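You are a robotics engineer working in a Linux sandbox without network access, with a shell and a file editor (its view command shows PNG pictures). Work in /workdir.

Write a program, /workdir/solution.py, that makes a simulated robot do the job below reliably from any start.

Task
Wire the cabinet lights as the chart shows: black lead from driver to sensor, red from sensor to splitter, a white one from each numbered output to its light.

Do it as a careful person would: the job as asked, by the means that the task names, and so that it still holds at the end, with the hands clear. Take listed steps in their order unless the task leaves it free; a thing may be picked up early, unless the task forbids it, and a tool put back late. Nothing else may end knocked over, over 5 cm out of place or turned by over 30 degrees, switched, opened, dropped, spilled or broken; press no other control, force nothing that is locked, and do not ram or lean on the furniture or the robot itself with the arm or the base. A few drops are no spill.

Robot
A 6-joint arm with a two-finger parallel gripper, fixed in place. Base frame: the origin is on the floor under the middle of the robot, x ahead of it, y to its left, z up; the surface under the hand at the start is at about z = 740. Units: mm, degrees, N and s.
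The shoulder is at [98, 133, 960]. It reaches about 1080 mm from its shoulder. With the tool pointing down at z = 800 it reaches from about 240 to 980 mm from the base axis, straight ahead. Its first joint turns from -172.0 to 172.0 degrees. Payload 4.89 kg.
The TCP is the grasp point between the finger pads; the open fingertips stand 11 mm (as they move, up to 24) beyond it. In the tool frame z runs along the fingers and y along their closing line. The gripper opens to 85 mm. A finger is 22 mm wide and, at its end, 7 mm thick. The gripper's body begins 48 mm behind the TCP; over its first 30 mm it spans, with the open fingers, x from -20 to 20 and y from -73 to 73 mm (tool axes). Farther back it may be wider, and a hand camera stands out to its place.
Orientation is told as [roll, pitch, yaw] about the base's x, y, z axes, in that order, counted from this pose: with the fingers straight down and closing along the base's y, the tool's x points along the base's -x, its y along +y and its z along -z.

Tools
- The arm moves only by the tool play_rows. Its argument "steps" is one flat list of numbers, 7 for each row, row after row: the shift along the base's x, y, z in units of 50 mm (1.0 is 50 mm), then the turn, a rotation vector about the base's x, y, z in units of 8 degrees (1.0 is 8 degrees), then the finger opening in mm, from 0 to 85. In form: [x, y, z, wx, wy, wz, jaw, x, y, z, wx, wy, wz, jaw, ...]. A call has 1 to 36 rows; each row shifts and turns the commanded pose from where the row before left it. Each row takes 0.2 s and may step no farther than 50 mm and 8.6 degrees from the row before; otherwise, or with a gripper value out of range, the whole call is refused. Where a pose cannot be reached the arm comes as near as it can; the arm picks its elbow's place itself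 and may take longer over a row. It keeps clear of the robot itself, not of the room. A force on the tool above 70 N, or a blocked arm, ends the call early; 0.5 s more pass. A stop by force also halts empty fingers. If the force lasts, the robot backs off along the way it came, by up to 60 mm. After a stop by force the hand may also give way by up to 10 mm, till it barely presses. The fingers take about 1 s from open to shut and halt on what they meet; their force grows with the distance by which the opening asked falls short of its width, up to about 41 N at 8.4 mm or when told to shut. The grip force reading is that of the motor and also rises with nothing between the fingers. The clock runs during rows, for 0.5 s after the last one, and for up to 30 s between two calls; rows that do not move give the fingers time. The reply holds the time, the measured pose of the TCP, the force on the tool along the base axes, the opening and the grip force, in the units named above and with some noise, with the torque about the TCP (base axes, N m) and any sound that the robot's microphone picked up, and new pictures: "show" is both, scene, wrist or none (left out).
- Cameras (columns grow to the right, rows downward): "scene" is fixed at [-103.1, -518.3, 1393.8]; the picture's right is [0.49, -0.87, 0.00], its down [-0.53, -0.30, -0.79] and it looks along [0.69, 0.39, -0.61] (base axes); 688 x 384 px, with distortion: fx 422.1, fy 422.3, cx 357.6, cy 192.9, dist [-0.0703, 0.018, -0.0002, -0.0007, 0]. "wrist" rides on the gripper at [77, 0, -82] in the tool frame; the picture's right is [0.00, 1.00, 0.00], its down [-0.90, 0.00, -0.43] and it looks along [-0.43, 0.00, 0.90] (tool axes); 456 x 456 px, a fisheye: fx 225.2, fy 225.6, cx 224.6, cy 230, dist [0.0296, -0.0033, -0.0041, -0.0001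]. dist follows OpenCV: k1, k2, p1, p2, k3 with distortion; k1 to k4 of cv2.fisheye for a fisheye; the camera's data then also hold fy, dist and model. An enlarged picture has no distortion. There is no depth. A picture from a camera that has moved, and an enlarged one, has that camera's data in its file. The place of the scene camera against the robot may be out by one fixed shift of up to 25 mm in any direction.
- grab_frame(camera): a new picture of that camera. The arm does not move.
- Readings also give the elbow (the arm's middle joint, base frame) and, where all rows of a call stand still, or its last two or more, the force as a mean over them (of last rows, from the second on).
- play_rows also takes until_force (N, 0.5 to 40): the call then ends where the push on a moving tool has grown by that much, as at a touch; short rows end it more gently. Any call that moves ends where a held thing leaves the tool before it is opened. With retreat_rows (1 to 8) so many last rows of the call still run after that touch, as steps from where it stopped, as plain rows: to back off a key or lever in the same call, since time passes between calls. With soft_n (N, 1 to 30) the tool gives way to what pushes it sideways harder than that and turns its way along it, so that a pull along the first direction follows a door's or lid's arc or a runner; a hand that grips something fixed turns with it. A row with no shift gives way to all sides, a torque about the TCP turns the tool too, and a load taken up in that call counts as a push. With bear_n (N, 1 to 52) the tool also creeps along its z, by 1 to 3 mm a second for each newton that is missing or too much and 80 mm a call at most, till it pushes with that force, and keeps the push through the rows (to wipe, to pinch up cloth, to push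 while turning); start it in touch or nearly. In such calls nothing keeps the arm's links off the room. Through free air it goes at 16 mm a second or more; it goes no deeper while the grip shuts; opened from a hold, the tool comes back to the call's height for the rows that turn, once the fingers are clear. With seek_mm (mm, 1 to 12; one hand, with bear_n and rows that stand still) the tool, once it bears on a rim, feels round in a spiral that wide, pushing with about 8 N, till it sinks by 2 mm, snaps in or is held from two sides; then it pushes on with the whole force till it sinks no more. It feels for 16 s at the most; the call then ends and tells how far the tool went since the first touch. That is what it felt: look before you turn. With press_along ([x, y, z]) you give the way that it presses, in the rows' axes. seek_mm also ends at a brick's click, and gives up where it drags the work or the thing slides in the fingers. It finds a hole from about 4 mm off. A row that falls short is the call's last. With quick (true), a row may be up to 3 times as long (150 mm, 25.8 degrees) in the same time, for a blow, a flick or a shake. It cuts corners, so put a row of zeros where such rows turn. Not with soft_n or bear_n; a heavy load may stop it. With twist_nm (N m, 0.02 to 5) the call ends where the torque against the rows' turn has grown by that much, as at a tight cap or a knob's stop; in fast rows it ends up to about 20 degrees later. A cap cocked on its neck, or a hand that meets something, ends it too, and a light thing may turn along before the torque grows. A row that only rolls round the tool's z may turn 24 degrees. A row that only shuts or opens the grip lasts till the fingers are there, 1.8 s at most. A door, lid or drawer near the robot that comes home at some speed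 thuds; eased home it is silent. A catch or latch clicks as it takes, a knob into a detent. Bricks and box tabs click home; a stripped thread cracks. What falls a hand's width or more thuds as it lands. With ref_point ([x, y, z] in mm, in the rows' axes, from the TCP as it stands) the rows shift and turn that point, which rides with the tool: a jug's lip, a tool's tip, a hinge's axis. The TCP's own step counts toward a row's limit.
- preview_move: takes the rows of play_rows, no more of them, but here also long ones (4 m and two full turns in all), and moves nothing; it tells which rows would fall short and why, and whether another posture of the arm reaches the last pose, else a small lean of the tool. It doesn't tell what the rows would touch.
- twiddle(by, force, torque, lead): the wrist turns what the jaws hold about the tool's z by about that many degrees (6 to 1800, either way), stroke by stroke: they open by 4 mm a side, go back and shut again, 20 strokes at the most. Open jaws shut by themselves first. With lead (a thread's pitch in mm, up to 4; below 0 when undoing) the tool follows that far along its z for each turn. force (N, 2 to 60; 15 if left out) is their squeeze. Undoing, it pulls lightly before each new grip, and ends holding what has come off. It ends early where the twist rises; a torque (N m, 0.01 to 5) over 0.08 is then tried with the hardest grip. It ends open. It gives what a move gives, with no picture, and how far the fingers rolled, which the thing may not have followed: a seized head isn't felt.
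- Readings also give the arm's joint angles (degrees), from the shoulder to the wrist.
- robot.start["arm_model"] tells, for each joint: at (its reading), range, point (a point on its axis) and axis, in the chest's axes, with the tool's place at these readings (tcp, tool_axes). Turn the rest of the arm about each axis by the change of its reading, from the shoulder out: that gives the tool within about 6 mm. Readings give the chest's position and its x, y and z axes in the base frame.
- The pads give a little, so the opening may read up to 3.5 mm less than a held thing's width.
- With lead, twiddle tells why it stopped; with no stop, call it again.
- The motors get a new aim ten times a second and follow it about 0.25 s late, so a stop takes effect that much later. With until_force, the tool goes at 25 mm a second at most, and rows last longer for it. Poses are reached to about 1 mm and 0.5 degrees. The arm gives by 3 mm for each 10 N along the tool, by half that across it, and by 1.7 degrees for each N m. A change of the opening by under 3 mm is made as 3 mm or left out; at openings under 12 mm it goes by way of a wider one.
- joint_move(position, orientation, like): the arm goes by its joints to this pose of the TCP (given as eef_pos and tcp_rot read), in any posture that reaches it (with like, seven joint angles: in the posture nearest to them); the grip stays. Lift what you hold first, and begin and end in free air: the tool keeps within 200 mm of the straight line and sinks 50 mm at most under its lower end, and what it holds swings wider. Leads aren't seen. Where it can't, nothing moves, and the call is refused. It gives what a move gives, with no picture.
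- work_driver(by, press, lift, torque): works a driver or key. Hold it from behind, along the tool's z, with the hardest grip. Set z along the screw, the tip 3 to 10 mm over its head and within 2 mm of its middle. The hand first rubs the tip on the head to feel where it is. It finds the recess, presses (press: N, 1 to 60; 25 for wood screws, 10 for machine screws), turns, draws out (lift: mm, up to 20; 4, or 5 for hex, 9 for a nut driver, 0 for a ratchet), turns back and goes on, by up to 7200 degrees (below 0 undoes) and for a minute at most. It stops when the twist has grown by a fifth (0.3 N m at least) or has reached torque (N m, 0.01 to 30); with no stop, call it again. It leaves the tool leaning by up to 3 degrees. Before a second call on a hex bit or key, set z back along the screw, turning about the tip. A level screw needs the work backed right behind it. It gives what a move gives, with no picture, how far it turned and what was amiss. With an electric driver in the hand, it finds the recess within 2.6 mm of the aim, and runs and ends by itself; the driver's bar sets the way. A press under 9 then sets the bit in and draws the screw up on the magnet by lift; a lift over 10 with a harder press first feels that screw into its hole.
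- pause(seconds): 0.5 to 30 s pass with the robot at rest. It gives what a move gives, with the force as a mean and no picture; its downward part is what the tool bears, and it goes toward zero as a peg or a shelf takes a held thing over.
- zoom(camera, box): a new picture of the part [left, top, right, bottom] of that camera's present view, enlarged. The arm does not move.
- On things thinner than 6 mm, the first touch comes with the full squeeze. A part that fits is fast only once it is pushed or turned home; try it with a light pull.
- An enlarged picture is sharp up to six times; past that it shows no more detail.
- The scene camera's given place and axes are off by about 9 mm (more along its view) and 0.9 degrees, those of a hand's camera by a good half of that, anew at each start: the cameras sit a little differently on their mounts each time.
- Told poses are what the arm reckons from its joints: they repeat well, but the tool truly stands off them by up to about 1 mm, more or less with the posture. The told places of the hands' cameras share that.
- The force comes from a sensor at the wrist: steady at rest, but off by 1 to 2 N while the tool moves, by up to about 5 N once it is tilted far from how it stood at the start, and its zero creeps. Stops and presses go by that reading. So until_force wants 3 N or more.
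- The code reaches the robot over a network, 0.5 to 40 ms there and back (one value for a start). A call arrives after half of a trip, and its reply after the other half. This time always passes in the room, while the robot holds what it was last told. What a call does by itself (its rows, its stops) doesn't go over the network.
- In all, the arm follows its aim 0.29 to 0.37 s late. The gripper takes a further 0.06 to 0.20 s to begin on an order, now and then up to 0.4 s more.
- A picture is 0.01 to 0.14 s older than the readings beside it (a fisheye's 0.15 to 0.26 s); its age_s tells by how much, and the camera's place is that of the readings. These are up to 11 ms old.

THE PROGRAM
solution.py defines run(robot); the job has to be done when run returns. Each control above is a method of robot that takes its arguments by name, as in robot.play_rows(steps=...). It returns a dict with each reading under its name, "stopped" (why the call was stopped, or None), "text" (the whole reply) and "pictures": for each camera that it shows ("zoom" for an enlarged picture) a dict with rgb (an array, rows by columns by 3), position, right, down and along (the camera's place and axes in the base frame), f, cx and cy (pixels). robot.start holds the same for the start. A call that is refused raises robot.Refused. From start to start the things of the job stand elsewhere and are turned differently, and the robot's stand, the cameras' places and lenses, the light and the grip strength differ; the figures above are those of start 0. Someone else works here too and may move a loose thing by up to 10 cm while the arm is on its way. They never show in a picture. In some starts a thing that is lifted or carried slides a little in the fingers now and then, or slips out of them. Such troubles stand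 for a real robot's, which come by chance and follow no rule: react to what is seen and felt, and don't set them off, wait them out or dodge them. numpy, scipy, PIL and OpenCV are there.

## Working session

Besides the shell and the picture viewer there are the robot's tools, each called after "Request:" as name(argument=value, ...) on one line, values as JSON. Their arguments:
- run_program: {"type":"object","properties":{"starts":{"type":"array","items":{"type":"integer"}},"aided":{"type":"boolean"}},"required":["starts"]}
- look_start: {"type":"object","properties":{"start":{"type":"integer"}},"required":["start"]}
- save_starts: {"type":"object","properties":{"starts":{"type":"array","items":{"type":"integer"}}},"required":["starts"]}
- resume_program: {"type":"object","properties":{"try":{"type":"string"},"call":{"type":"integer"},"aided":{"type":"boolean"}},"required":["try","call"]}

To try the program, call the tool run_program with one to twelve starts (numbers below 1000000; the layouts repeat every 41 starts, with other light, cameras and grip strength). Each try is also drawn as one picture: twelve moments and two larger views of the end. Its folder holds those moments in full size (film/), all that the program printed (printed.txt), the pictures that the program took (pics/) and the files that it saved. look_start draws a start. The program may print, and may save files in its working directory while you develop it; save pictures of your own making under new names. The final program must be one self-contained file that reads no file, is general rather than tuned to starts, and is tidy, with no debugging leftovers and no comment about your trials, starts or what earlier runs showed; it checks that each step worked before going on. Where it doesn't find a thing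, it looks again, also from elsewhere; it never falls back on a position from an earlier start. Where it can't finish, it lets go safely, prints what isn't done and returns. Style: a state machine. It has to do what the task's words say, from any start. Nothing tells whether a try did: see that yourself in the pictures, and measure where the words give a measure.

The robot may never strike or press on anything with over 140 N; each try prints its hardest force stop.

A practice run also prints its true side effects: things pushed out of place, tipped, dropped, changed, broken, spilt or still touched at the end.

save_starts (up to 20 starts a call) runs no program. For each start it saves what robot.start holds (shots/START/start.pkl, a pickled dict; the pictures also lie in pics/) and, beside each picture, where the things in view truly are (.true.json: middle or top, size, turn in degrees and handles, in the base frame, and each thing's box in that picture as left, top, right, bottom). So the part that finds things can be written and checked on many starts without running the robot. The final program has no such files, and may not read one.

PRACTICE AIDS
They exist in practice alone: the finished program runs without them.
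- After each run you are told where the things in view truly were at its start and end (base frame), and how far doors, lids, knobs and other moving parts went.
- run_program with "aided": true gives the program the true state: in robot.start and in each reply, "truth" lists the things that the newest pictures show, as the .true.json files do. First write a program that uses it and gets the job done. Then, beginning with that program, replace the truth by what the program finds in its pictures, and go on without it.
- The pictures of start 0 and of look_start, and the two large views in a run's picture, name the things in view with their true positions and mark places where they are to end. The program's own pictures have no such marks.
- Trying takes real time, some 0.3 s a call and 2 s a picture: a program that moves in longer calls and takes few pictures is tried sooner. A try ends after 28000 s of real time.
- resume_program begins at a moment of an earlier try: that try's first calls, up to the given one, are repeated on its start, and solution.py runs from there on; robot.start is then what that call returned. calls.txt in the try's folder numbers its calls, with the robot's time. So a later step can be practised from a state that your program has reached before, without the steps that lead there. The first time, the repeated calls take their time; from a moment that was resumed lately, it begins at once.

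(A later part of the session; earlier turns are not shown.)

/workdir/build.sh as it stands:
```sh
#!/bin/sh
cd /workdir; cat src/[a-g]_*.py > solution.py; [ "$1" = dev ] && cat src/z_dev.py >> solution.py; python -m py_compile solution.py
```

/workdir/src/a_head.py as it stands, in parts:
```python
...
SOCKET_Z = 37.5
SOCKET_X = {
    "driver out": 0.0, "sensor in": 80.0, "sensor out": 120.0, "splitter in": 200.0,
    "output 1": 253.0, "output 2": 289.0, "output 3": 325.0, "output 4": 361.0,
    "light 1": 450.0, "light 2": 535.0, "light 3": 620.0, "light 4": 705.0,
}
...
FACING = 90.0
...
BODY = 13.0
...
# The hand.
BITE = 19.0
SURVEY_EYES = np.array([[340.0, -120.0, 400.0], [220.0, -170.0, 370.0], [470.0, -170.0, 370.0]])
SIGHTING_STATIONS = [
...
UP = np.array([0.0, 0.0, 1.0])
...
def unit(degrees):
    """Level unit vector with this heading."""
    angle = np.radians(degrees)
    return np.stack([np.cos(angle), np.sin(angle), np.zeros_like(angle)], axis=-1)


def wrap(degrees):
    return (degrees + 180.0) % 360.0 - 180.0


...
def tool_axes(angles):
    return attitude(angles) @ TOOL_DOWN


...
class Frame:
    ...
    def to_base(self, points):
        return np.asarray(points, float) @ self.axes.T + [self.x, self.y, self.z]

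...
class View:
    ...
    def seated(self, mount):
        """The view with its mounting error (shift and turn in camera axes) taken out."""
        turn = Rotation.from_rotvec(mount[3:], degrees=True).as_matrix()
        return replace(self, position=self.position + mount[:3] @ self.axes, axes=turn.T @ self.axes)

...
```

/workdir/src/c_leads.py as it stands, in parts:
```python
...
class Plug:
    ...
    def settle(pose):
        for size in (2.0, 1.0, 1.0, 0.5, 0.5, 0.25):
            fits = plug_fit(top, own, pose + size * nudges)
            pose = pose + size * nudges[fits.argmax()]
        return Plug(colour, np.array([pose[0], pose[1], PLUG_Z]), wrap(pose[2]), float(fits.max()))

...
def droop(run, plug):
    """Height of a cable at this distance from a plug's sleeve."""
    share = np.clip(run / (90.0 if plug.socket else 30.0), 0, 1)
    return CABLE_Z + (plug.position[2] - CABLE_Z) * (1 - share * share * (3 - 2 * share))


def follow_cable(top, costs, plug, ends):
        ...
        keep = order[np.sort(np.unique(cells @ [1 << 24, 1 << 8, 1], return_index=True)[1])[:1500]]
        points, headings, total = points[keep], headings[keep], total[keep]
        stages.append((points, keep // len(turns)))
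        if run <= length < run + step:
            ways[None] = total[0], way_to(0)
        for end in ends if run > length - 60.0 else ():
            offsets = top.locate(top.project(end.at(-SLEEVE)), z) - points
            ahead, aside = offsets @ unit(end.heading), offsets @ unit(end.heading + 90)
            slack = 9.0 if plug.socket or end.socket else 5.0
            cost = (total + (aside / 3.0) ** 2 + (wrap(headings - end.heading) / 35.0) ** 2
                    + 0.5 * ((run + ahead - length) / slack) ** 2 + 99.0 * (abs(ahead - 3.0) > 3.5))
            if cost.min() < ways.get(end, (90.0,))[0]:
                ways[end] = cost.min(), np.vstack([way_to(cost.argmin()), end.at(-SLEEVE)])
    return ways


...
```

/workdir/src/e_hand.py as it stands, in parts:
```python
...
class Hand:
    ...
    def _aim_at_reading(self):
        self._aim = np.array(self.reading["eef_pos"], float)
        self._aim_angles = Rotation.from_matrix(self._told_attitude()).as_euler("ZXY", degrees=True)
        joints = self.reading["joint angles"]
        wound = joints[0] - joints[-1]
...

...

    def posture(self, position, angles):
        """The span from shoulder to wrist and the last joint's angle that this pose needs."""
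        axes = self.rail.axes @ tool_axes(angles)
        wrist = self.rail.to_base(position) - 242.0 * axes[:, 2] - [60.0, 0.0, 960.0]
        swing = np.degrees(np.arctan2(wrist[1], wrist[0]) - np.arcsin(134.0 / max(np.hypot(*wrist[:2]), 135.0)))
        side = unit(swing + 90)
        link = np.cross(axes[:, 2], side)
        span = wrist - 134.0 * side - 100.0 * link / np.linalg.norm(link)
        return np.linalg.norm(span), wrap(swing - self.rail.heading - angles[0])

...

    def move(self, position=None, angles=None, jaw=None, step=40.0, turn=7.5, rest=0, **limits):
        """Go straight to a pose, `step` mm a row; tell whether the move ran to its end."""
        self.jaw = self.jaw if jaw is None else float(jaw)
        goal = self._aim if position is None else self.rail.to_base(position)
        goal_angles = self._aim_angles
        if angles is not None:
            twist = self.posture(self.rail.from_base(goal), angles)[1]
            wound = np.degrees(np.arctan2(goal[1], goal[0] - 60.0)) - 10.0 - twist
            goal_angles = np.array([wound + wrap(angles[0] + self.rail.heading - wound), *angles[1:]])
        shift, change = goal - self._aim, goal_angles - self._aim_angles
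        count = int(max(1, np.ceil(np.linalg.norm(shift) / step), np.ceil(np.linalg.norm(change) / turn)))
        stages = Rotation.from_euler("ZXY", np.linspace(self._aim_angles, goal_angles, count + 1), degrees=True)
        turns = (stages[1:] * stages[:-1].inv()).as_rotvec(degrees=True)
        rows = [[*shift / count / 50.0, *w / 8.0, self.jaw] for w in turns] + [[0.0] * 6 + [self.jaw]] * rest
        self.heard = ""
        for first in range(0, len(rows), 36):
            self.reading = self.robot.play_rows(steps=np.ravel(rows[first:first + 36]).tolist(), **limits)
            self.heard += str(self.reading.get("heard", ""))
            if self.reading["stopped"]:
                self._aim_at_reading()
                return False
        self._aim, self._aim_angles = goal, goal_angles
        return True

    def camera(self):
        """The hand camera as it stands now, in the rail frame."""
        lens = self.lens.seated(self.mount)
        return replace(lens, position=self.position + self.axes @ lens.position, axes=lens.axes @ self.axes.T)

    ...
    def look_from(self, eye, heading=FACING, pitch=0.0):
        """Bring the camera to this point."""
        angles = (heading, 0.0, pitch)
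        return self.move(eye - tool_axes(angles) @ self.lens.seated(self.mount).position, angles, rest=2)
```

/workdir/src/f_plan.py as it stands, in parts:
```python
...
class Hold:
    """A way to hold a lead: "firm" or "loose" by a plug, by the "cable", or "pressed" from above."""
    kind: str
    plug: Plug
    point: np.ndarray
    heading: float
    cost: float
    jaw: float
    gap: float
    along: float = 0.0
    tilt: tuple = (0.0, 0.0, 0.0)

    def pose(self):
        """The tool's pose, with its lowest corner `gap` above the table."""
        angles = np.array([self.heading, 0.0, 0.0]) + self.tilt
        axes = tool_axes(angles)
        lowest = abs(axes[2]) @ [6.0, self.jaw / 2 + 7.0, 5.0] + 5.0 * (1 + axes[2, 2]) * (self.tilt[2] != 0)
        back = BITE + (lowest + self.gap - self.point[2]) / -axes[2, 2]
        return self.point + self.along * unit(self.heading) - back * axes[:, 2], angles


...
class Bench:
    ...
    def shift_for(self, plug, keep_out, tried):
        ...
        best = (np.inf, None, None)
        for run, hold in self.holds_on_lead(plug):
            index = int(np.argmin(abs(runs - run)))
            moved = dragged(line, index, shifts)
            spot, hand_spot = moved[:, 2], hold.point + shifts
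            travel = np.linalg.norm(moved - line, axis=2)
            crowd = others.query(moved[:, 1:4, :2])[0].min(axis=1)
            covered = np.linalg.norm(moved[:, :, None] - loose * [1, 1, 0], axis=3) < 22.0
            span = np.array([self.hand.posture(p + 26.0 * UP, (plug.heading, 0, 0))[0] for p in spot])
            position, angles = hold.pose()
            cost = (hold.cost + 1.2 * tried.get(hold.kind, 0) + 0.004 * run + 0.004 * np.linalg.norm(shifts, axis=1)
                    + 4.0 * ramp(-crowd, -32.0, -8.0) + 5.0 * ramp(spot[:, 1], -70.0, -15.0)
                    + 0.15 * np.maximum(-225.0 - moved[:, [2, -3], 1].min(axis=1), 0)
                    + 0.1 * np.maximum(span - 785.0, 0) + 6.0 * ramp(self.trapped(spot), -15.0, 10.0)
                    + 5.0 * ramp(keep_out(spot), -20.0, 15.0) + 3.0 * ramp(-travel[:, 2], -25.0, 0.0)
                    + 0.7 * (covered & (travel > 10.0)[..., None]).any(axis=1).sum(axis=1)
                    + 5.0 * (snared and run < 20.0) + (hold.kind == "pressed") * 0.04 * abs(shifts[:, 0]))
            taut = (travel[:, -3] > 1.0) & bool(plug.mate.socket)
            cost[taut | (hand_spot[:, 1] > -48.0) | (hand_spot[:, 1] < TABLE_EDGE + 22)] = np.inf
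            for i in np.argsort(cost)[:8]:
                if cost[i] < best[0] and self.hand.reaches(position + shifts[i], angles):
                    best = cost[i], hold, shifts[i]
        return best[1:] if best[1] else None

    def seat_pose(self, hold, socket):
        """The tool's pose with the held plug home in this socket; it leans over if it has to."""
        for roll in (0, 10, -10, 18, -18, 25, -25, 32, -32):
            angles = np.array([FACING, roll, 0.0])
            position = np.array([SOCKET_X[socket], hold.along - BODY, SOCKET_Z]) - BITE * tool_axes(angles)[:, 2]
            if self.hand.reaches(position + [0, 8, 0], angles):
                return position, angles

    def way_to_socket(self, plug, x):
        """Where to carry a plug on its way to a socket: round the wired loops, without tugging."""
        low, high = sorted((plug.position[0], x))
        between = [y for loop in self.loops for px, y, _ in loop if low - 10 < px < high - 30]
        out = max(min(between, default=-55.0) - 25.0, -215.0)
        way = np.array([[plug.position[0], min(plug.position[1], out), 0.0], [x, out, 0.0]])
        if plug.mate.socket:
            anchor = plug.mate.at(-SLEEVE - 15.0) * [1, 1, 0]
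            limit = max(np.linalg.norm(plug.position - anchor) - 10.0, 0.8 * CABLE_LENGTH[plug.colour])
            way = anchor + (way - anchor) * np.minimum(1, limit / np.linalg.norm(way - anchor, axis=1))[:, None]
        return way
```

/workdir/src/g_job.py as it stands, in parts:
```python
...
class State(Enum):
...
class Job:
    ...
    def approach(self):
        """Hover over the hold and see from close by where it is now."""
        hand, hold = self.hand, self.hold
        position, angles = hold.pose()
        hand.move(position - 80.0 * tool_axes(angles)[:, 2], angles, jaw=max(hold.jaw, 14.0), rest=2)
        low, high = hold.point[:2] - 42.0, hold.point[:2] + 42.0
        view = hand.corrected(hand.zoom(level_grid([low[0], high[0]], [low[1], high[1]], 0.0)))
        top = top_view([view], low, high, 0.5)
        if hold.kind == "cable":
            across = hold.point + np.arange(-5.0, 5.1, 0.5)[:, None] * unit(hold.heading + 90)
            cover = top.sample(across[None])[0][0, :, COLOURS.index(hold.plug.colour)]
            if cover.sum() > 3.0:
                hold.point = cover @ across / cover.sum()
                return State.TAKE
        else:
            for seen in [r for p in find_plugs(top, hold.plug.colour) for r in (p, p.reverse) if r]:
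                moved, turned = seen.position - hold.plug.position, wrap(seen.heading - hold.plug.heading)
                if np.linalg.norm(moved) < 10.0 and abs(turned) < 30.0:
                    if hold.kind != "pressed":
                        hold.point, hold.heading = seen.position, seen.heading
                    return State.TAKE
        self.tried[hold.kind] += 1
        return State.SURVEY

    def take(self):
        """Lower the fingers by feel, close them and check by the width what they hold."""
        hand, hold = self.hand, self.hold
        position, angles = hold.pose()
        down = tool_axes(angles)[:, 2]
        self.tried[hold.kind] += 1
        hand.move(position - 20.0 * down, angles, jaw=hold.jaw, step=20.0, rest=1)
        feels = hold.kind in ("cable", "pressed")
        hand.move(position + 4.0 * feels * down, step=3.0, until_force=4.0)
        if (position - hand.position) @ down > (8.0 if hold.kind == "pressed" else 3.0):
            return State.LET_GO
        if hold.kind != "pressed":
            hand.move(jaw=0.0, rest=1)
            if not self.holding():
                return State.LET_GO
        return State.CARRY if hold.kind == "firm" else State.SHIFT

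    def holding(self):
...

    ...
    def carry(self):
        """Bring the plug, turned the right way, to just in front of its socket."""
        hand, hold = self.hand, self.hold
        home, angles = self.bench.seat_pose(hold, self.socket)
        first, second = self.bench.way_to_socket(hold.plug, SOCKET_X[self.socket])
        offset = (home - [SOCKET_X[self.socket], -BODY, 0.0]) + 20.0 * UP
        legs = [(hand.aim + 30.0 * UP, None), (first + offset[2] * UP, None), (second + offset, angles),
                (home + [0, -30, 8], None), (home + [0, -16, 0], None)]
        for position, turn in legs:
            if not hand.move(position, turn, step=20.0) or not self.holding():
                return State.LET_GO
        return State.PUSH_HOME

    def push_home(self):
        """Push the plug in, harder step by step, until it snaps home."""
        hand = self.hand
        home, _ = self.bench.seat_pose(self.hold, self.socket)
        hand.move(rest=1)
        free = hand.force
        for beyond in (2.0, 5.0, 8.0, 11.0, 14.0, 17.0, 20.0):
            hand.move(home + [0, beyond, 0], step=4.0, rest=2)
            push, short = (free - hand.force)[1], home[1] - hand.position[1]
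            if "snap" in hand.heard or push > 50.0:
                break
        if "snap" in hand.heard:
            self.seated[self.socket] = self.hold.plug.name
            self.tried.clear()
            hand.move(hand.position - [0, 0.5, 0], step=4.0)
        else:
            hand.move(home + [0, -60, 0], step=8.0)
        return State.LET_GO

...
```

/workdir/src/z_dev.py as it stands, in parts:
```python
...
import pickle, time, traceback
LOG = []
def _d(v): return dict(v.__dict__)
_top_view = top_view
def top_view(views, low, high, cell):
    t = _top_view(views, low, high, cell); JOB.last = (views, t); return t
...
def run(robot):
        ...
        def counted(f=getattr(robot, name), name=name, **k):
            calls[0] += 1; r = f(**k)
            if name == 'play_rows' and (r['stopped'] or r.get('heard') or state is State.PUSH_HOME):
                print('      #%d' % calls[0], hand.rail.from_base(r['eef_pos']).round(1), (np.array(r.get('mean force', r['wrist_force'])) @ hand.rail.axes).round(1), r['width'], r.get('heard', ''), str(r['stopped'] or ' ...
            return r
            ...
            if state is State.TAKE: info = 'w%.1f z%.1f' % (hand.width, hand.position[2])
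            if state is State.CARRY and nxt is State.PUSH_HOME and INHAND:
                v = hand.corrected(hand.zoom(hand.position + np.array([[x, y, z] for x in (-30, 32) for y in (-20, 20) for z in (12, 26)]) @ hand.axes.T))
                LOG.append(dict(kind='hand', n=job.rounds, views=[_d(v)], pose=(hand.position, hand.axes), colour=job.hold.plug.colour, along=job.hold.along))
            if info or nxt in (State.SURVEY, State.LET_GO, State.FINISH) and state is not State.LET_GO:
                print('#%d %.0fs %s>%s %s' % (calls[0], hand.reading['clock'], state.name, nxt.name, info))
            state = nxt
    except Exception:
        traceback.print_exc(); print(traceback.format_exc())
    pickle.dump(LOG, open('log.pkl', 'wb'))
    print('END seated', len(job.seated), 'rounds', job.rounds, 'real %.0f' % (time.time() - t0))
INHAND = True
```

```bash
cd /workdir; python - <<'E'
def sub(f,a,b,n=1):
    s=open(f).read(); assert a in s,(f,a); open(f,'w').write(s.replace(a,b) if n==0 else s.replace(a,b,n))
C,E_,F,G,A='src/c_leads.py','src/e_hand.py','src/f_plan.py','src/g_job.py','src/a_head.py'
sub(C,"90.0 if plug.socket else 30.0","135.0 if plug.socket else 30.0")
sub(C,"9.0 if plug.socket or end.socket else 5.0","7.0 if plug.socket or end.socket else 5.0")
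s=open(E_).read()
a=s.index("    def posture("); b=s.index("    def move(")
s=s[:a]+'''    def posture(self, positions, angles):
        """The room to spare (mm) and the last joint's angle, for the tool at these positions.

        The room ends where the arm is stretched out, folded up or against the mast on its stand.
        """
        along = self.rail.axes @ tool_axes(angles)[:, 2]
        wrist = self.rail.to_base(positions) - 242.0 * along - ARM_ROOT
        radius = np.maximum(np.hypot(wrist[..., 0], wrist[..., 1]), 135.0)
        swing = np.degrees(np.arctan2(wrist[..., 1], wrist[..., 0]) - np.arcsin(134.0 / radius))
        ahead, side = unit(swing), unit(swing + 90)
        link = np.cross(along, side)
        arm = wrist - 134.0 * side - 100.0 * link / np.linalg.norm(link, axis=-1, keepdims=True)
        span = np.linalg.norm(arm, axis=-1)
        bend = np.arccos(np.clip((425.0 ** 2 + span ** 2 - 392.0 ** 2) / (850.0 * span), -1, 1))
        elbow = 425.0 * np.cos(np.arctan2(arm[..., 2], np.sum(arm * ahead, axis=-1)) + bend)
        to_mast = np.hypot(np.maximum(elbow - ahead @ MAST, 0), side @ MAST - 7.0)
        spare = np.min([803.0 - span, span - 200.0, 2.0 * (to_mast - 148.0)], axis=0)
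        return spare, wrap(swing - self.rail.heading - angles[0])

    def reaches(self, positions, angles):
        spare, twist = self.posture(positions, angles)
        return bool(np.all(spare > 0) and np.all(abs(twist) < 163.0))

'''+s[b:]
s=s.replace('''            if self.reading["stopped"]:''','''            if self.reading["stopped"] or "out of reach" in self.reading["text"]:''')
s=s.replace('''    def camera(self):''','''    def settle(self, position=None, angles=None, **options):
        """Move in free air and come to rest; later moves count from where the tool is measured."""
        arrived = self.move(position, angles, rest=2, **options)
        self._aim_at_reading()
        return arrived

    def camera(self):''')
s=s.replace("return self.move(eye - tool_axes(angles) @ self.lens.seated(self.mount).position, angles, rest=2)","return self.settle(eye - tool_axes(angles) @ self.lens.seated(self.mount).position, angles)")
open(E_,'w').write(s)
sub(A,'''BITE = 19.0
''','''ARM_ROOT = np.array([60.0, 0.0, 960.0])
MAST = np.array([-183.0, -111.0, 0.0])
BITE = 19.0
''')
sub(F,'''    tilt: tuple = (0.0, 0.0, 0.0)
''','''    tilt: tuple = (0.0, 0.0, 0.0)
    depth: float = BITE
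''')
sub(F,'''            span = np.array([self.hand.posture(p + 26.0 * UP, (plug.heading, 0, 0))[0] for p in spot])
''','''            spare = self.hand.posture(moved[:, [2, -3]] + 26.0 * UP, (FACING, 0, 0))[0]
            slack = runs[-1] - runs[0] - np.linalg.norm(np.diff(moved, axis=1), axis=2).sum(axis=1)
''')
sub(F,"+ 0.1 * np.maximum(span - 785.0, 0) +","+ np.maximum(20.0 - spare, 0) @ [0.08, 0.01] + 0.025 * np.maximum(slack, 0)\n                    +")
sub(F,'''(hold.kind == "pressed") * 0.04 * abs(shifts[:, 0]))''','''(hold.kind == "pressed") * 0.04 * abs(shifts).sum(axis=1))''')
s=open(F).read(); a=s.index("    def seat_pose("); b=s.index("    def way_to_socket(")
s=s[:a]+'''    def seat_pose(self, hold, socket):
        """The tool's pose with the held plug home in this socket; it leans over if it has to."""
        for roll in (0, 10, -10, 18, -18, 25, -25, 32, -32):
            angles = np.array([FACING, roll, 0.0])
            position = [SOCKET_X[socket], -BODY, SOCKET_Z] - tool_axes(angles) @ [hold.along, 0.0, hold.depth]
            if self.hand.reaches(position + np.array([[0, 8, 0], [0, -50, 0], [0, -50, 20]]), angles):
                return position, angles

'''+s[b:]
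s=s.replace("min(between, default=-55.0) - 25.0","min(between, default=-35.0) - 25.0")
open(F,'w').write(s)
sub(G,"hand.move(position - 80.0 * tool_axes(angles)[:, 2], angles, jaw=max(hold.jaw, 14.0), rest=2)","hand.settle(position - 80.0 * tool_axes(angles)[:, 2], angles, jaw=max(hold.jaw, 14.0))")
sub(G,"hand.move(position - 20.0 * down, angles, jaw=hold.jaw, step=20.0, rest=1)","hand.settle(position - 18.0 * down, angles, jaw=hold.jaw, step=20.0)")
sub(G,"hand.move(position + 4.0 * feels * down, step=3.0, until_force=4.0)","hand.move(position + 4.0 * feels * down, angles, step=3.0, until_force=4.0)")
sub(G,'''        return State.CARRY if hold.kind == "firm" else State.SHIFT
''','''        hold.along, _, hold.depth = (hold.point - hand.position) @ hand.axes
        return State.CARRY if hold.kind == "firm" else State.SHIFT
''')
sub(G,'''                (home + [0, -30, 8], None), (home + [0, -16, 0], None)]
        for position, turn in legs:
            if not hand.move(position, turn, step=20.0) or not self.holding():
                return State.LET_GO
        return State.PUSH_HOME
''','''                (home + [0, -26, 4], angles), (home + [0, -15, 0], angles)]
        for number, (position, turn) in enumerate(legs):
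            go = hand.settle if number > 2 else hand.move
            if not go(position, turn, step=20.0) or not self.holding():
                return State.LET_GO
        return State.PUSH_HOME
''')
sub(G,'''        hand.move(rest=1)
        free = hand.force''','''        free = hand.force''')
Z='src/z_dev.py'
sub(Z,"LOG = []\n","LOG = []\n_out = open('dev.txt', 'w'); _print = print\ndef print(*a): _print(*a, file=_out, flush=True)\n")
sub(Z,"if name == 'play_rows' and (r['stopped'] or r.get('heard') or state is State.PUSH_HOME):","if name == 'play_rows' and (r['stopped'] or r.get('heard') or state is State.PUSH_HOME or 'out of reach' in r['text']):")
sub(Z,"str(r['stopped'] or '')[:60])","str(r['stopped'] or '').replace('the force on the tool changed by as much as','touch')[:90], r.get('out of reach, approached as far as the arm can', ''))")
sub(Z,"    print('END seated'","    _print('END seated'")
sub(Z,"traceback.print_exc(); print","traceback.print_exc(); print")
E
./build.sh dev; cd dev; python p4.py
```

```text
0 State.APPROACH loose white [  97. -105.    7.] (0, 0, 0) 2.0 [-150.35081933  -54.72322293    0.        ] 0.3 FLLFFFF-FFLF [np.float64(0.0), np.float64(0.0)]
10 State.APPROACH loose white [-23. -99.   7.] (0, 0, 0) 2.0 [-51.68309414 -18.81110788   0.        ] 0.4 LLL--FLFLFLF [np.float64(0.0), np.float64(0.0)]
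22 State.APPROACH loose white [  92. -107.    7.] (0, 0, 0) 2.0 [ -20.83778132 -118.17693036    0.        ] 0.2 LFFFFFFFFFFF [np.float64(18.0), np.float64(0.0)]
24 State.APPROACH loose white [  34. -135.    7.] (0, 0, 0) 2.0 [-15.         -25.98076211   0.        ] 0.4 -LFFFLFFL-LL [np.float64(18.0), np.float64(0.0)]
31 State.APPROACH loose white [ -37. -102.    7.] (0, 0, -15) 2.0 [  20.83778132 -118.17693036    0.        ] 0.1 LLLLFLLFFFF- [np.float64(25.0), np.float64(10.0)]
36 State.APPROACH loose white [  64. -121.    7.] (0, 0, 0) 2.0 [-122.5671109  -102.84601755    0.        ] 0.3 LLFFLFFLLFLF [np.float64(0.0), np.float64(0.0)]
40 State.APPROACH cable white [  75. -146.    2.] (0, 0, 0) 0.0 [-150.35081933  -54.72322293    0.        ] 0.4 F-LLF-FFFLLF [np.float64(0.0), np.float64(0.0)]
7 State.APPROACH cable white [232. -67.   2.] (0, 0, 0) 0.0 [  80.         -138.56406461    0.        ] 0.2 LLFLFFLFLLL- [np.float64(0.0), np.float64(0.0)]
```

Request:
run_program(starts=[29,31,14,7,10,40,20,6,37,12])

```text
start 29: the program ran to its end; ended at 1104 s after 784 calls; force stops 2, the hardest at 120 N; side effects: none; picture: runs/016_start29/film.png
truly, at the start (base frame, mm): black lead middle [471.0, -558.0, 743.0]; black plug middle [598.0, -555.0, 747.0], turned -170.0 degrees; black plug middle [345.0, -566.0, 747.0], turned -175.0 degrees; red lead middle [122.0, -502.0, 743.0]; red plug middle [257.0, -515.0, 747.0], turned -175.0 degrees; red plug middle [-13.0, -477.0, 747.0], turned -156.0 degrees; white lead middle [431.0, -533.0, 742.0]; white plug middle [698.0, -520.0, 747.0], turned -152.0 degrees; white plug middle [164.0, -547.0, 747.0], turned -164.0 degrees; white lead middle [173.0, -481.0, 742.0]; white plug middle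 [436.0, -524.0, 749.0], turned -81.0 degrees; white plug middle [-89.0, -428.0, 747.0], turned 116.0 degrees; white lead middle [326.0, -401.0, 742.0]; white plug middle [586.0, -369.0, 747.0], turned -154.0 degrees; white plug middle [66.0, -450.0, 747.0], turned -149.0 degrees; white lead middle [273.0, -412.0, 743.0]
truly, at the end (base frame, mm): black lead middle [582.0, -501.0, 767.0]; black plug middle [625.0, -561.0, 776.0], turned -91.0 degrees; black plug middle [545.0, -560.0, 777.0], turned 168.0 degrees; red lead middle [459.0, -487.0, 774.0]; red plug middle [505.0, -562.0, 777.0], turned -69.0 degrees; red plug middle [425.0, -561.0, 778.0], turned -101.0 degrees; white lead middle [409.0, -492.0, 750.0]; white plug middle [659.0, -431.0, 748.0], turned -156.0 degrees; white plug middle [176.0, -561.0, 777.0], turned 101.0 degrees; white lead middle [98.0, -457.0, 753.0]; white plug middle [264.0, -562.0, 777.0], turned 161.0 degrees; white plug middle [-80.0, -562.0, 777.0], turned 0.0 degrees; white lead middle [157.0, -441.0, 755.0]; white plug middle [300.0, -562.0, 777.0], turned 26.0 degrees; white plug middle [5.0, -562.0, 777.0], turned 3.0 degrees; white lead middle [208.0, -434.0, 754.0]
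END seated 2 rounds 66 real 1589

start 31: the program ran to its end; ended at 533 s after 345 calls; force stops 0; side effects: none; picture: runs/016_start31/film.png
truly, at the start (base frame, mm): black lead middle [720.0, -589.0, 745.0]; black plug middle [846.0, -605.0, 747.0], turned 116.0 degrees; black plug middle [595.0, -571.0, 747.0], turned -175.0 degrees; red lead middle [360.0, -634.0, 743.0]; red plug middle [497.0, -625.0, 747.0], turned -166.0 degrees; red plug middle [224.0, -645.0, 747.0], turned -155.0 degrees; white lead middle [552.0, -616.0, 742.0]; white plug middle [811.0, -572.0, 747.0], turned -162.0 degrees; white plug middle [294.0, -665.0, 747.0], turned -166.0 degrees; white lead middle [377.0, -543.0, 742.0]; white plug middle [643.0, -530.0, 747.0], turned -158.0 degrees; white plug middle [111.0, -561.0, 747.0], turned -178.0 degrees; white lead middle [454.0, -600.0, 743.0]; white plug middle [716.0, -639.0, 747.0], turned 134.0 degrees; white plug middle [190.0, -602.0, 747.0], turned -176.0 degrees; white lead middle [424.0, -464.0, 742.0]
truly, at the end (base frame, mm): black lead middle [835.0, -627.0, 754.0]; black plug middle [775.0, -661.0, 777.0], turned -2.0 degrees; black plug middle [852.0, -547.0, 747.0], turned 118.0 degrees; red lead middle [360.0, -634.0, 743.0]; red plug middle [497.0, -625.0, 747.0], turned -170.0 degrees; red plug middle [224.0, -645.0, 747.0], turned -155.0 degrees; white lead middle [604.0, -579.0, 742.0]; white plug middle [837.0, -451.0, 747.0], turned 43.0 degrees; white plug middle [353.0, -658.0, 747.0], turned -88.0 degrees; white lead middle [376.0, -543.0, 742.0]; white plug middle [643.0, -527.0, 747.0], turned 8.0 degrees; white plug middle [110.0, -561.0, 747.0], turned 175.0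 degrees; white lead middle [621.0, -596.0, 743.0]; white plug middle [882.0, -644.0, 748.0], turned 159.0 degrees; white plug middle [355.0, -591.0, 747.0], turned 9.0 degrees; white lead middle [424.0, -464.0, 742.0]
END seated 1 rounds 28 real 707

start 14: the program ran to its end; ended at 1745 s after 1107 calls; force stops 1, the hardest at 83 N; side effects: none; picture: runs/016_start14/film.png
truly, at the start (base frame, mm): black lead middle [539.0, -586.0, 743.0]; black plug middle [666.0, -589.0, 747.0], turned -171.0 degrees; black plug middle [412.0, -582.0, 747.0], turned -168.0 degrees; red lead middle [170.0, -561.0, 743.0]; red plug middle [307.0, -569.0, 747.0], turned -170.0 degrees; red plug middle [34.0, -553.0, 747.0], turned -162.0 degrees; white lead middle [516.0, -607.0, 743.0]; white plug middle [783.0, -613.0, 747.0], turned -78.0 degrees; white plug middle [249.0, -598.0, 747.0], turned -157.0 degrees; white lead middle [313.0, -604.0, 743.0]; white plug middle [577.0, -570.0, 747.0], turned -168.0 degrees; white plug middle [46.0, -617.0, 747.0], turned -172.0 degrees; white lead middle [297.0, -439.0, 742.0]; white plug middle [563.0, -435.0, 747.0], turned -160.0 degrees; white plug middle [30.0, -443.0, 747.0], turned -166.0 degrees; white lead middle [215.0, -479.0, 742.0]
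truly, at the end (base frame, mm): black lead middle [598.0, -567.0, 772.0]; black plug middle [674.0, -611.0, 777.0], turned 0.0 degrees; black plug middle [595.0, -611.0, 777.0], turned 18.0 degrees; red lead middle [500.0, -542.0, 782.0]; red plug middle [555.0, -612.0, 777.0], turned -85.0 degrees; red plug middle [475.0, -611.0, 777.0], turned -87.0 degrees; white lead middle [229.0, -436.0, 747.0]; white plug middle [371.0, -468.0, 747.0], turned -173.0 degrees; white plug middle [225.0, -610.0, 777.0], turned 126.0 degrees; white lead middle [215.0, -482.0, 755.0]; white plug middle [266.0, -464.0, 747.0], turned 31.0 degrees; white plug middle [140.0, -611.0, 777.0], turned 28.0 degrees; white lead middle [175.0, -504.0, 754.0]; white plug middle [350.0, -611.0, 777.0], turned -145.0 degrees; white plug middle [55.0, -612.0, 777.0], turned 114.0 degrees; white lead middle [121.0, -517.0, 754.0]
END seated 10 rounds 71 real 3325

start 7: the program ran to its end; ended at 1076 s after 651 calls; force stops 0; side effects: none; picture: runs/016_start7/film.png
truly, at the start (base frame, mm): black lead middle [576.0, -541.0, 744.0]; black plug middle [703.0, -540.0, 747.0], turned 162.0 degrees; black plug middle [449.0, -543.0, 747.0], turned 178.0 degrees; red lead middle [236.0, -504.0, 743.0]; red plug middle [372.0, -501.0, 747.0], turned -165.0 degrees; red plug middle [99.0, -508.0, 747.0], turned -157.0 degrees; white lead middle [488.0, -458.0, 742.0]; white plug middle [753.0, -433.0, 747.0], turned -156.0 degrees; white plug middle [222.0, -483.0, 747.0], turned -162.0 degrees; white lead middle [342.0, -492.0, 742.0]; white plug middle [598.0, -563.0, 747.0], turned -170.0 degrees; white plug middle [83.0, -432.0, 747.0], turned -180.0 degrees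; white lead middle [431.0, -360.0, 743.0]; white plug middle [694.0, -333.0, 747.0], turned -167.0 degrees; white plug middle [171.0, -388.0, 747.0], turned -146.0 degrees; white lead middle [262.0, -386.0, 743.0]
truly, at the end (base frame, mm): black lead middle [632.0, -509.0, 775.0]; black plug middle [675.0, -561.0, 777.0], turned -139.0 degrees; black plug middle [595.0, -562.0, 777.0], turned -96.0 degrees; red lead middle [507.0, -488.0, 766.0]; red plug middle [555.0, -560.0, 777.0], turned -66.0 degrees; red plug middle [475.0, -562.0, 777.0], turned -123.0 degrees; white lead middle [351.0, -437.0, 753.0]; white plug middle [422.0, -562.0, 777.0], turned 68.0 degrees; white plug middle [225.0, -561.0, 777.0], turned 79.0 degrees; white lead middle [302.0, -452.0, 755.0]; white plug middle [386.0, -560.0, 777.0], turned 14.0 degrees; white plug middle [140.0, -561.0, 777.0], turned 115.0 degrees; white lead middle [232.0, -473.0, 754.0]; white plug middle [350.0, -560.0, 777.0], turned -11.0 degrees; white plug middle [55.0, -562.0, 777.0], turned 87.0 degrees; white lead middle [150.0, -453.0, 753.0]
END seated 12 rounds 39 real 1798

start 10: the program ran to its end; ended at 1508 s after 974 calls; force stops 1, the hardest at 70 N; side effects: none; picture: runs/016_start10/film.png
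truly, at the start (base frame, mm): black lead middle [689.0, -528.0, 743.0]; black plug middle [816.0, -536.0, 747.0], turned -168.0 degrees; black plug middle [563.0, -520.0, 747.0], turned -170.0 degrees; red lead middle [235.0, -543.0, 747.0]; red plug middle [371.0, -526.0, 747.0], turned -174.0 degrees; red plug middle [100.0, -560.0, 749.0], turned -104.0 degrees; white lead middle [480.0, -475.0, 742.0]; white plug middle [747.0, -476.0, 747.0], turned -85.0 degrees; white plug middle [213.0, -475.0, 747.0], turned -34.0 degrees; white lead middle [227.0, -550.0, 742.0]; white plug middle [494.0, -548.0, 747.0], turned -162.0 degrees; white plug middle [-39.0, -551.0, 747.0], turned -167.0 degrees; white lead middle [377.0, -512.0, 742.0]; white plug middle [643.0, -536.0, 747.0], turned -165.0 degrees; white plug middle [111.0, -489.0, 747.0], turned -172.0 degrees; white lead middle [412.0, -382.0, 742.0]
truly, at the end (base frame, mm): black lead middle [680.0, -509.0, 775.0]; black plug middle [725.0, -562.0, 777.0], turned -113.0 degrees; black plug middle [645.0, -562.0, 777.0], turned -97.0 degrees; red lead middle [555.0, -489.0, 768.0]; red plug middle [605.0, -562.0, 777.0], turned -170.0 degrees; red plug middle [525.0, -561.0, 778.0], turned -90.0 degrees; white lead middle [461.0, -465.0, 746.0]; white plug middle [723.0, -461.0, 747.0], turned -82.0 degrees; white plug middle [275.0, -562.0, 777.0], turned 87.0 degrees; white lead middle [207.0, -513.0, 744.0]; white plug middle [430.0, -400.0, 747.0], turned -178.0 degrees; white plug middle [-39.0, -550.0, 747.0], turned -176.0 degrees; white lead middle [303.0, -460.0, 749.0]; white plug middle [560.0, -410.0, 747.0], turned 166.0 degrees; white plug middle [105.0, -561.0, 777.0], turned 55.0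 degrees; white lead middle [381.0, -423.0, 748.0]
END seated 7 rounds 71 real 1770

start 40: the program ran to its end; ended at 688 s after 452 calls; force stops 0; side effects: none; picture: runs/016_start40/film.png
truly, at the start (base frame, mm): black lead middle [590.0, -489.0, 743.0]; black plug middle [715.0, -469.0, 747.0], turned -156.0 degrees; black plug middle [466.0, -515.0, 747.0], turned 3.0 degrees; red lead middle [222.0, -506.0, 743.0]; red plug middle [357.0, -505.0, 747.0], turned -160.0 degrees; red plug middle [87.0, -491.0, 747.0], turned -172.0 degrees; white lead middle [485.0, -424.0, 742.0]; white plug middle [752.0, -434.0, 747.0], turned -163.0 degrees; white plug middle [219.0, -414.0, 747.0], turned -169.0 degrees; white lead middle [301.0, -480.0, 742.0]; white plug middle [565.0, -506.0, 747.0], turned 169.0 degrees; white plug middle [38.0, -464.0, 747.0], turned -174.0 degrees; white lead middle [513.0, -332.0, 743.0]; white plug middle [772.0, -391.0, 747.0], turned -171.0 degrees; white plug middle [257.0, -277.0, 747.0], turned 104.0 degrees; white lead middle [312.0, -321.0, 742.0]
truly, at the end (base frame, mm): black lead middle [728.0, -443.0, 768.0]; black plug middle [775.0, -512.0, 777.0], turned -173.0 degrees; black plug middle [695.0, -511.0, 777.0], turned -100.0 degrees; red lead middle [609.0, -438.0, 765.0]; red plug middle [655.0, -511.0, 777.0], turned -114.0 degrees; red plug middle [575.0, -512.0, 777.0], turned -25.0 degrees; white lead middle [356.0, -410.0, 752.0]; white plug middle [486.0, -512.0, 777.0], turned 91.0 degrees; white plug middle [240.0, -512.0, 777.0], turned 81.0 degrees; white lead middle [317.0, -399.0, 754.0]; white plug middle [450.0, -512.0, 777.0], turned 110.0 degrees; white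 plug middle [155.0, -512.0, 777.0], turned 59.0 degrees; white lead middle [433.0, -378.0, 755.0]; white plug middle [522.0, -512.0, 777.0], turned -120.0 degrees; white plug middle [325.0, -511.0, 777.0], turned 135.0 degrees; white lead middle [241.0, -401.0, 756.0]
END seated 12 rounds 23 real 982

start 20: the program ran to its end; ended at 781 s after 510 calls; force stops 0; side effects: none; picture: runs/016_start20/film.png
truly, at the start (base frame, mm): black lead middle [201.0, 532.0, 743.0]; black plug middle [75.0, 522.0, 747.0], turned 19.0 degrees; black plug middle [328.0, 542.0, 747.0], turned 18.0 degrees; red lead middle [597.0, 499.0, 744.0]; red plug middle [464.0, 528.0, 747.0], turned -57.0 degrees; red plug middle [729.0, 475.0, 747.0], turned 4.0 degrees; white lead middle [404.0, 531.0, 742.0]; white plug middle [141.0, 490.0, 747.0], turned 41.0 degrees; white plug middle [668.0, 566.0, 747.0], turned 53.0 degrees; white lead middle [568.0, 484.0, 742.0]; white plug middle [309.0, 427.0, 747.0], turned 19.0 degrees; white plug middle [828.0, 539.0, 747.0], turned 24.0 degrees; white lead middle [284.0, 393.0, 742.0]; white plug middle [18.0, 394.0, 747.0], turned 19.0 degrees; white plug middle [551.0, 391.0, 747.0], turned 12.0 degrees; white lead middle [647.0, 451.0, 743.0]
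truly, at the end (base frame, mm): black lead middle [170.0, 493.0, 768.0]; black plug middle [125.0, 562.0, 777.0], turned 118.0 degrees; black plug middle [205.0, 561.0, 777.0], turned -88.0 degrees; red lead middle [299.0, 490.0, 765.0]; red plug middle [245.0, 562.0, 777.0], turned 120.0 degrees; red plug middle [325.0, 560.0, 777.0], turned -158.0 degrees; white lead middle [613.0, 442.0, 756.0]; white plug middle [450.0, 562.0, 777.0], turned 124.0 degrees; white plug middle [745.0, 562.0, 777.0], turned -91.0 degrees; white lead middle [647.0, 456.0, 753.0]; white plug middle [486.0, 562.0, 777.0], turned 107.0 degrees; white plug middle [830.0, 561.0, 777.0], turned -178.0 degrees; white lead middle [477.0, 443.0, 755.0]; white plug middle [414.0, 562.0, 777.0], turned 126.0 degrees; white plug middle [575.0, 562.0, 777.0], turned -115.0 degrees; white lead middle [489.0, 496.0, 781.0]
END seated 12 rounds 31 real 1197

start 6: the program ran to its end; ended at 666 s after 443 calls; force stops 0; side effects: none; picture: runs/016_start6/film.png
truly, at the start (base frame, mm): black lead middle [762.0, 250.0, 744.0]; black plug middle [761.0, 377.0, 747.0], turned -98.0 degrees; black plug middle [764.0, 123.0, 747.0], turned -88.0 degrees; red lead middle [776.0, -28.0, 744.0]; red plug middle [815.0, 102.0, 751.0], turned 173.0 degrees; red plug middle [732.0, -158.0, 747.0], turned -46.0 degrees; white lead middle [798.0, 205.0, 742.0]; white plug middle [779.0, 471.0, 747.0], turned -52.0 degrees; white plug middle [813.0, -61.0, 747.0], turned -26.0 degrees; white lead middle [724.0, 28.0, 743.0]; white plug middle [747.0, 289.0, 747.0], turned -78.0 degrees; white plug middle [669.0, -232.0, 747.0], turned -80.0 degrees; white lead middle [637.0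, 248.0, 743.0]; white plug middle [634.0, 514.0, 747.0], turned -73.0 degrees; white plug middle [635.0, -16.0, 747.0], turned -113.0 degrees; white lead middle [676.0, -75.0, 742.0]
truly, at the end (base frame, mm): black lead middle [767.0, 359.0, 763.0]; black plug middle [811.0, 425.0, 777.0], turned -3.0 degrees; black plug middle [810.0, 345.0, 778.0], turned -7.0 degrees; red lead middle [737.0, 256.0, 767.0]; red plug middle [810.0, 305.0, 777.0], turned -177.0 degrees; red plug middle [810.0, 225.0, 777.0], turned 163.0 degrees; white lead middle [690.0, -47.0, 756.0]; white plug middle [811.0, 100.0, 778.0], turned -180.0 degrees; white plug middle [811.0, -195.0, 777.0], turned -95.0 degrees; white lead middle [685.0, 1.0, 752.0]; white plug middle [812.0, 136.0, 777.0], turned 10.0 degrees; white plug middle [812.0, -110.0, 777.0], turned -159.0 degrees; white lead middle [678.0, 78.0, 754.0]; white plug middle [811.0, 172.0, 777.0], turned 74.0 degrees; white plug middle [811.0, -25.0, 777.0], turned 167.0 degrees; white lead middle [702.0, -107.0, 756.0]
END seated 12 rounds 24 real 932

start 37: the program ran to its end; ended at 1133 s after 738 calls; force stops 0; side effects: none; picture: runs/016_start37/film.png
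truly, at the start (base frame, mm): black lead middle [563.0, -449.0, 743.0]; black plug middle [689.0, -445.0, 747.0], turned -178.0 degrees; black plug middle [436.0, -452.0, 747.0], turned -177.0 degrees; red lead middle [141.0, -533.0, 743.0]; red plug middle [275.0, -561.0, 747.0], turned -178.0 degrees; red plug middle [7.0, -505.0, 747.0], turned -170.0 degrees; white lead middle [479.0, -467.0, 743.0]; white plug middle [739.0, -522.0, 747.0], turned 176.0 degrees; white plug middle [219.0, -412.0, 747.0], turned -161.0 degrees; white lead middle [290.0, -425.0, 743.0]; white plug middle [540.0, -428.0, 747.0], turned 174.0 degrees; white plug middle [44.0, -403.0, 747.0], turned -172.0 degrees; white lead middle [412.0, -369.0, 742.0]; white plug middle [678.0, -348.0, 747.0], turned -155.0 degrees; white plug middle [146.0, -391.0, 747.0], turned -157.0 degrees; white lead middle [165.0, -420.0, 743.0]
truly, at the end (base frame, mm): black lead middle [631.0, -493.0, 766.0]; black plug middle [675.0, -562.0, 777.0], turned -91.0 degrees; black plug middle [595.0, -562.0, 777.0], turned 9.0 degrees; red lead middle [507.0, -488.0, 766.0]; red plug middle [555.0, -561.0, 777.0], turned -88.0 degrees; red plug middle [475.0, -562.0, 777.0], turned 78.0 degrees; white lead middle [457.0, -485.0, 752.0]; white plug middle [718.0, -432.0, 747.0], turned 171.0 degrees; white plug middle [226.0, -561.0, 777.0], turned 75.0 degrees; white lead middle [447.0, -324.0, 657.0]; white plug middle [555.0, -466.0, 748.0], turned 144.0 degrees; white plug middle [431.0, -283.0, 431.0], turned 132.0 degrees; white lead middle [361.0, -449.0, 750.0]; white plug middle [609.0, -357.0, 747.0], turned 151.0 degrees; white plug middle [140.0, -561.0, 777.0], turned -139.0 degrees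; white lead middle [276.0, -482.0, 743.0]
END seated 6 rounds 71 real 1618

start 12: the program ran to its end; ended at 603 s after 405 calls; force stops 0; side effects: none; picture: runs/016_start12/film.png
truly, at the start (base frame, mm): black lead middle [803.0, 32.0, 743.0]; black plug middle [885.0, 129.0, 747.0], turned -130.0 degrees; black plug middle [725.0, -67.0, 747.0], turned -110.0 degrees; red lead middle [549.0, -233.0, 743.0]; red plug middle [641.0, -131.0, 747.0], turned -119.0 degrees; red plug middle [458.0, -334.0, 747.0], turned -111.0 degrees; white lead middle [724.0, 24.0, 743.0]; white plug middle [921.0, 202.0, 747.0], turned -112.0 degrees; white plug middle [529.0, -155.0, 747.0], turned -119.0 degrees; white lead middle [550.0, -161.0, 743.0]; white plug middle [721.0, 42.0, 749.0], turned -32.0 degrees; white plug middle [365.0, -354.0, 747.0], turned 130.0 degrees; white lead middle [571.0, -64.0, 742.0]; white plug middle [732.0, 149.0, 747.0], turned -108.0 degrees; white plug middle [409.0, -276.0, 747.0], turned -115.0 degrees; white lead middle [456.0, -50.0, 742.0]
truly, at the end (base frame, mm): black lead middle [829.0, 133.0, 769.0]; black plug middle [909.0, 117.0, 777.0], turned 54.0 degrees; black plug middle [853.0, 60.0, 777.0], turned -109.0 degrees; red lead middle [740.0, 50.0, 767.0]; red plug middle [825.0, 31.0, 777.0], turned -22.0 degrees; red plug middle [768.0, -26.0, 777.0], turned -177.0 degrees; white lead middle [603.0, -42.0, 756.0]; white plug middle [731.0, -63.0, 777.0], turned -46.0 degrees; white plug middle [592.0, -202.0, 777.0], turned 139.0 degrees; white lead middle [458.0, -202.0, 752.0]; white plug middle [655.0, -140.0, 777.0], turned -114.0 degrees; white plug middle [411.0, -383.0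, 777.0], turned 102.0 degrees; white lead middle [533.0, -81.0, 754.0]; white plug middle [706.0, -89.0, 777.0], turned -62.0 degrees; white plug middle [532.0, -263.0, 777.0], turned 129.0 degrees; white lead middle [488.0, -134.0, 755.0]
END seated 12 rounds 20 real 809
```

```bash
cd /workdir; ls; ls runs | tail -30; wc -l src/*.py; cat build.sh
```

```text
__pycache__
build.sh
dev
pics
runs
shots
solution.py
src
start0
010_start22
010_start24
010_start31
010_start36
010_start40
010_start7
011_start0
011_start22
011_start24
012_start24
013_start0
013_start1
013_start24
014_start1
014_start24
015_start0
015_start20
015_start29
015_start31
015_start8
016_start10
016_start12
016_start14
016_start20
016_start29
016_start31
016_start37
016_start40
016_start6
016_start7
  170 src/a_head.py
   90 src/b_rail.py
  237 src/c_leads.py
  142 src/e_hand.py
  190 src/f_plan.py
  274 src/g_job.py
   29 src/z_collect.py
   61 src/z_dev.py
 1193 total
#!/bin/sh
cd /workdir; cat src/[a-g]_*.py > solution.py; [ "$1" = dev ] && cat src/z_dev.py >> solution.py; python -m py_compile solution.py
```

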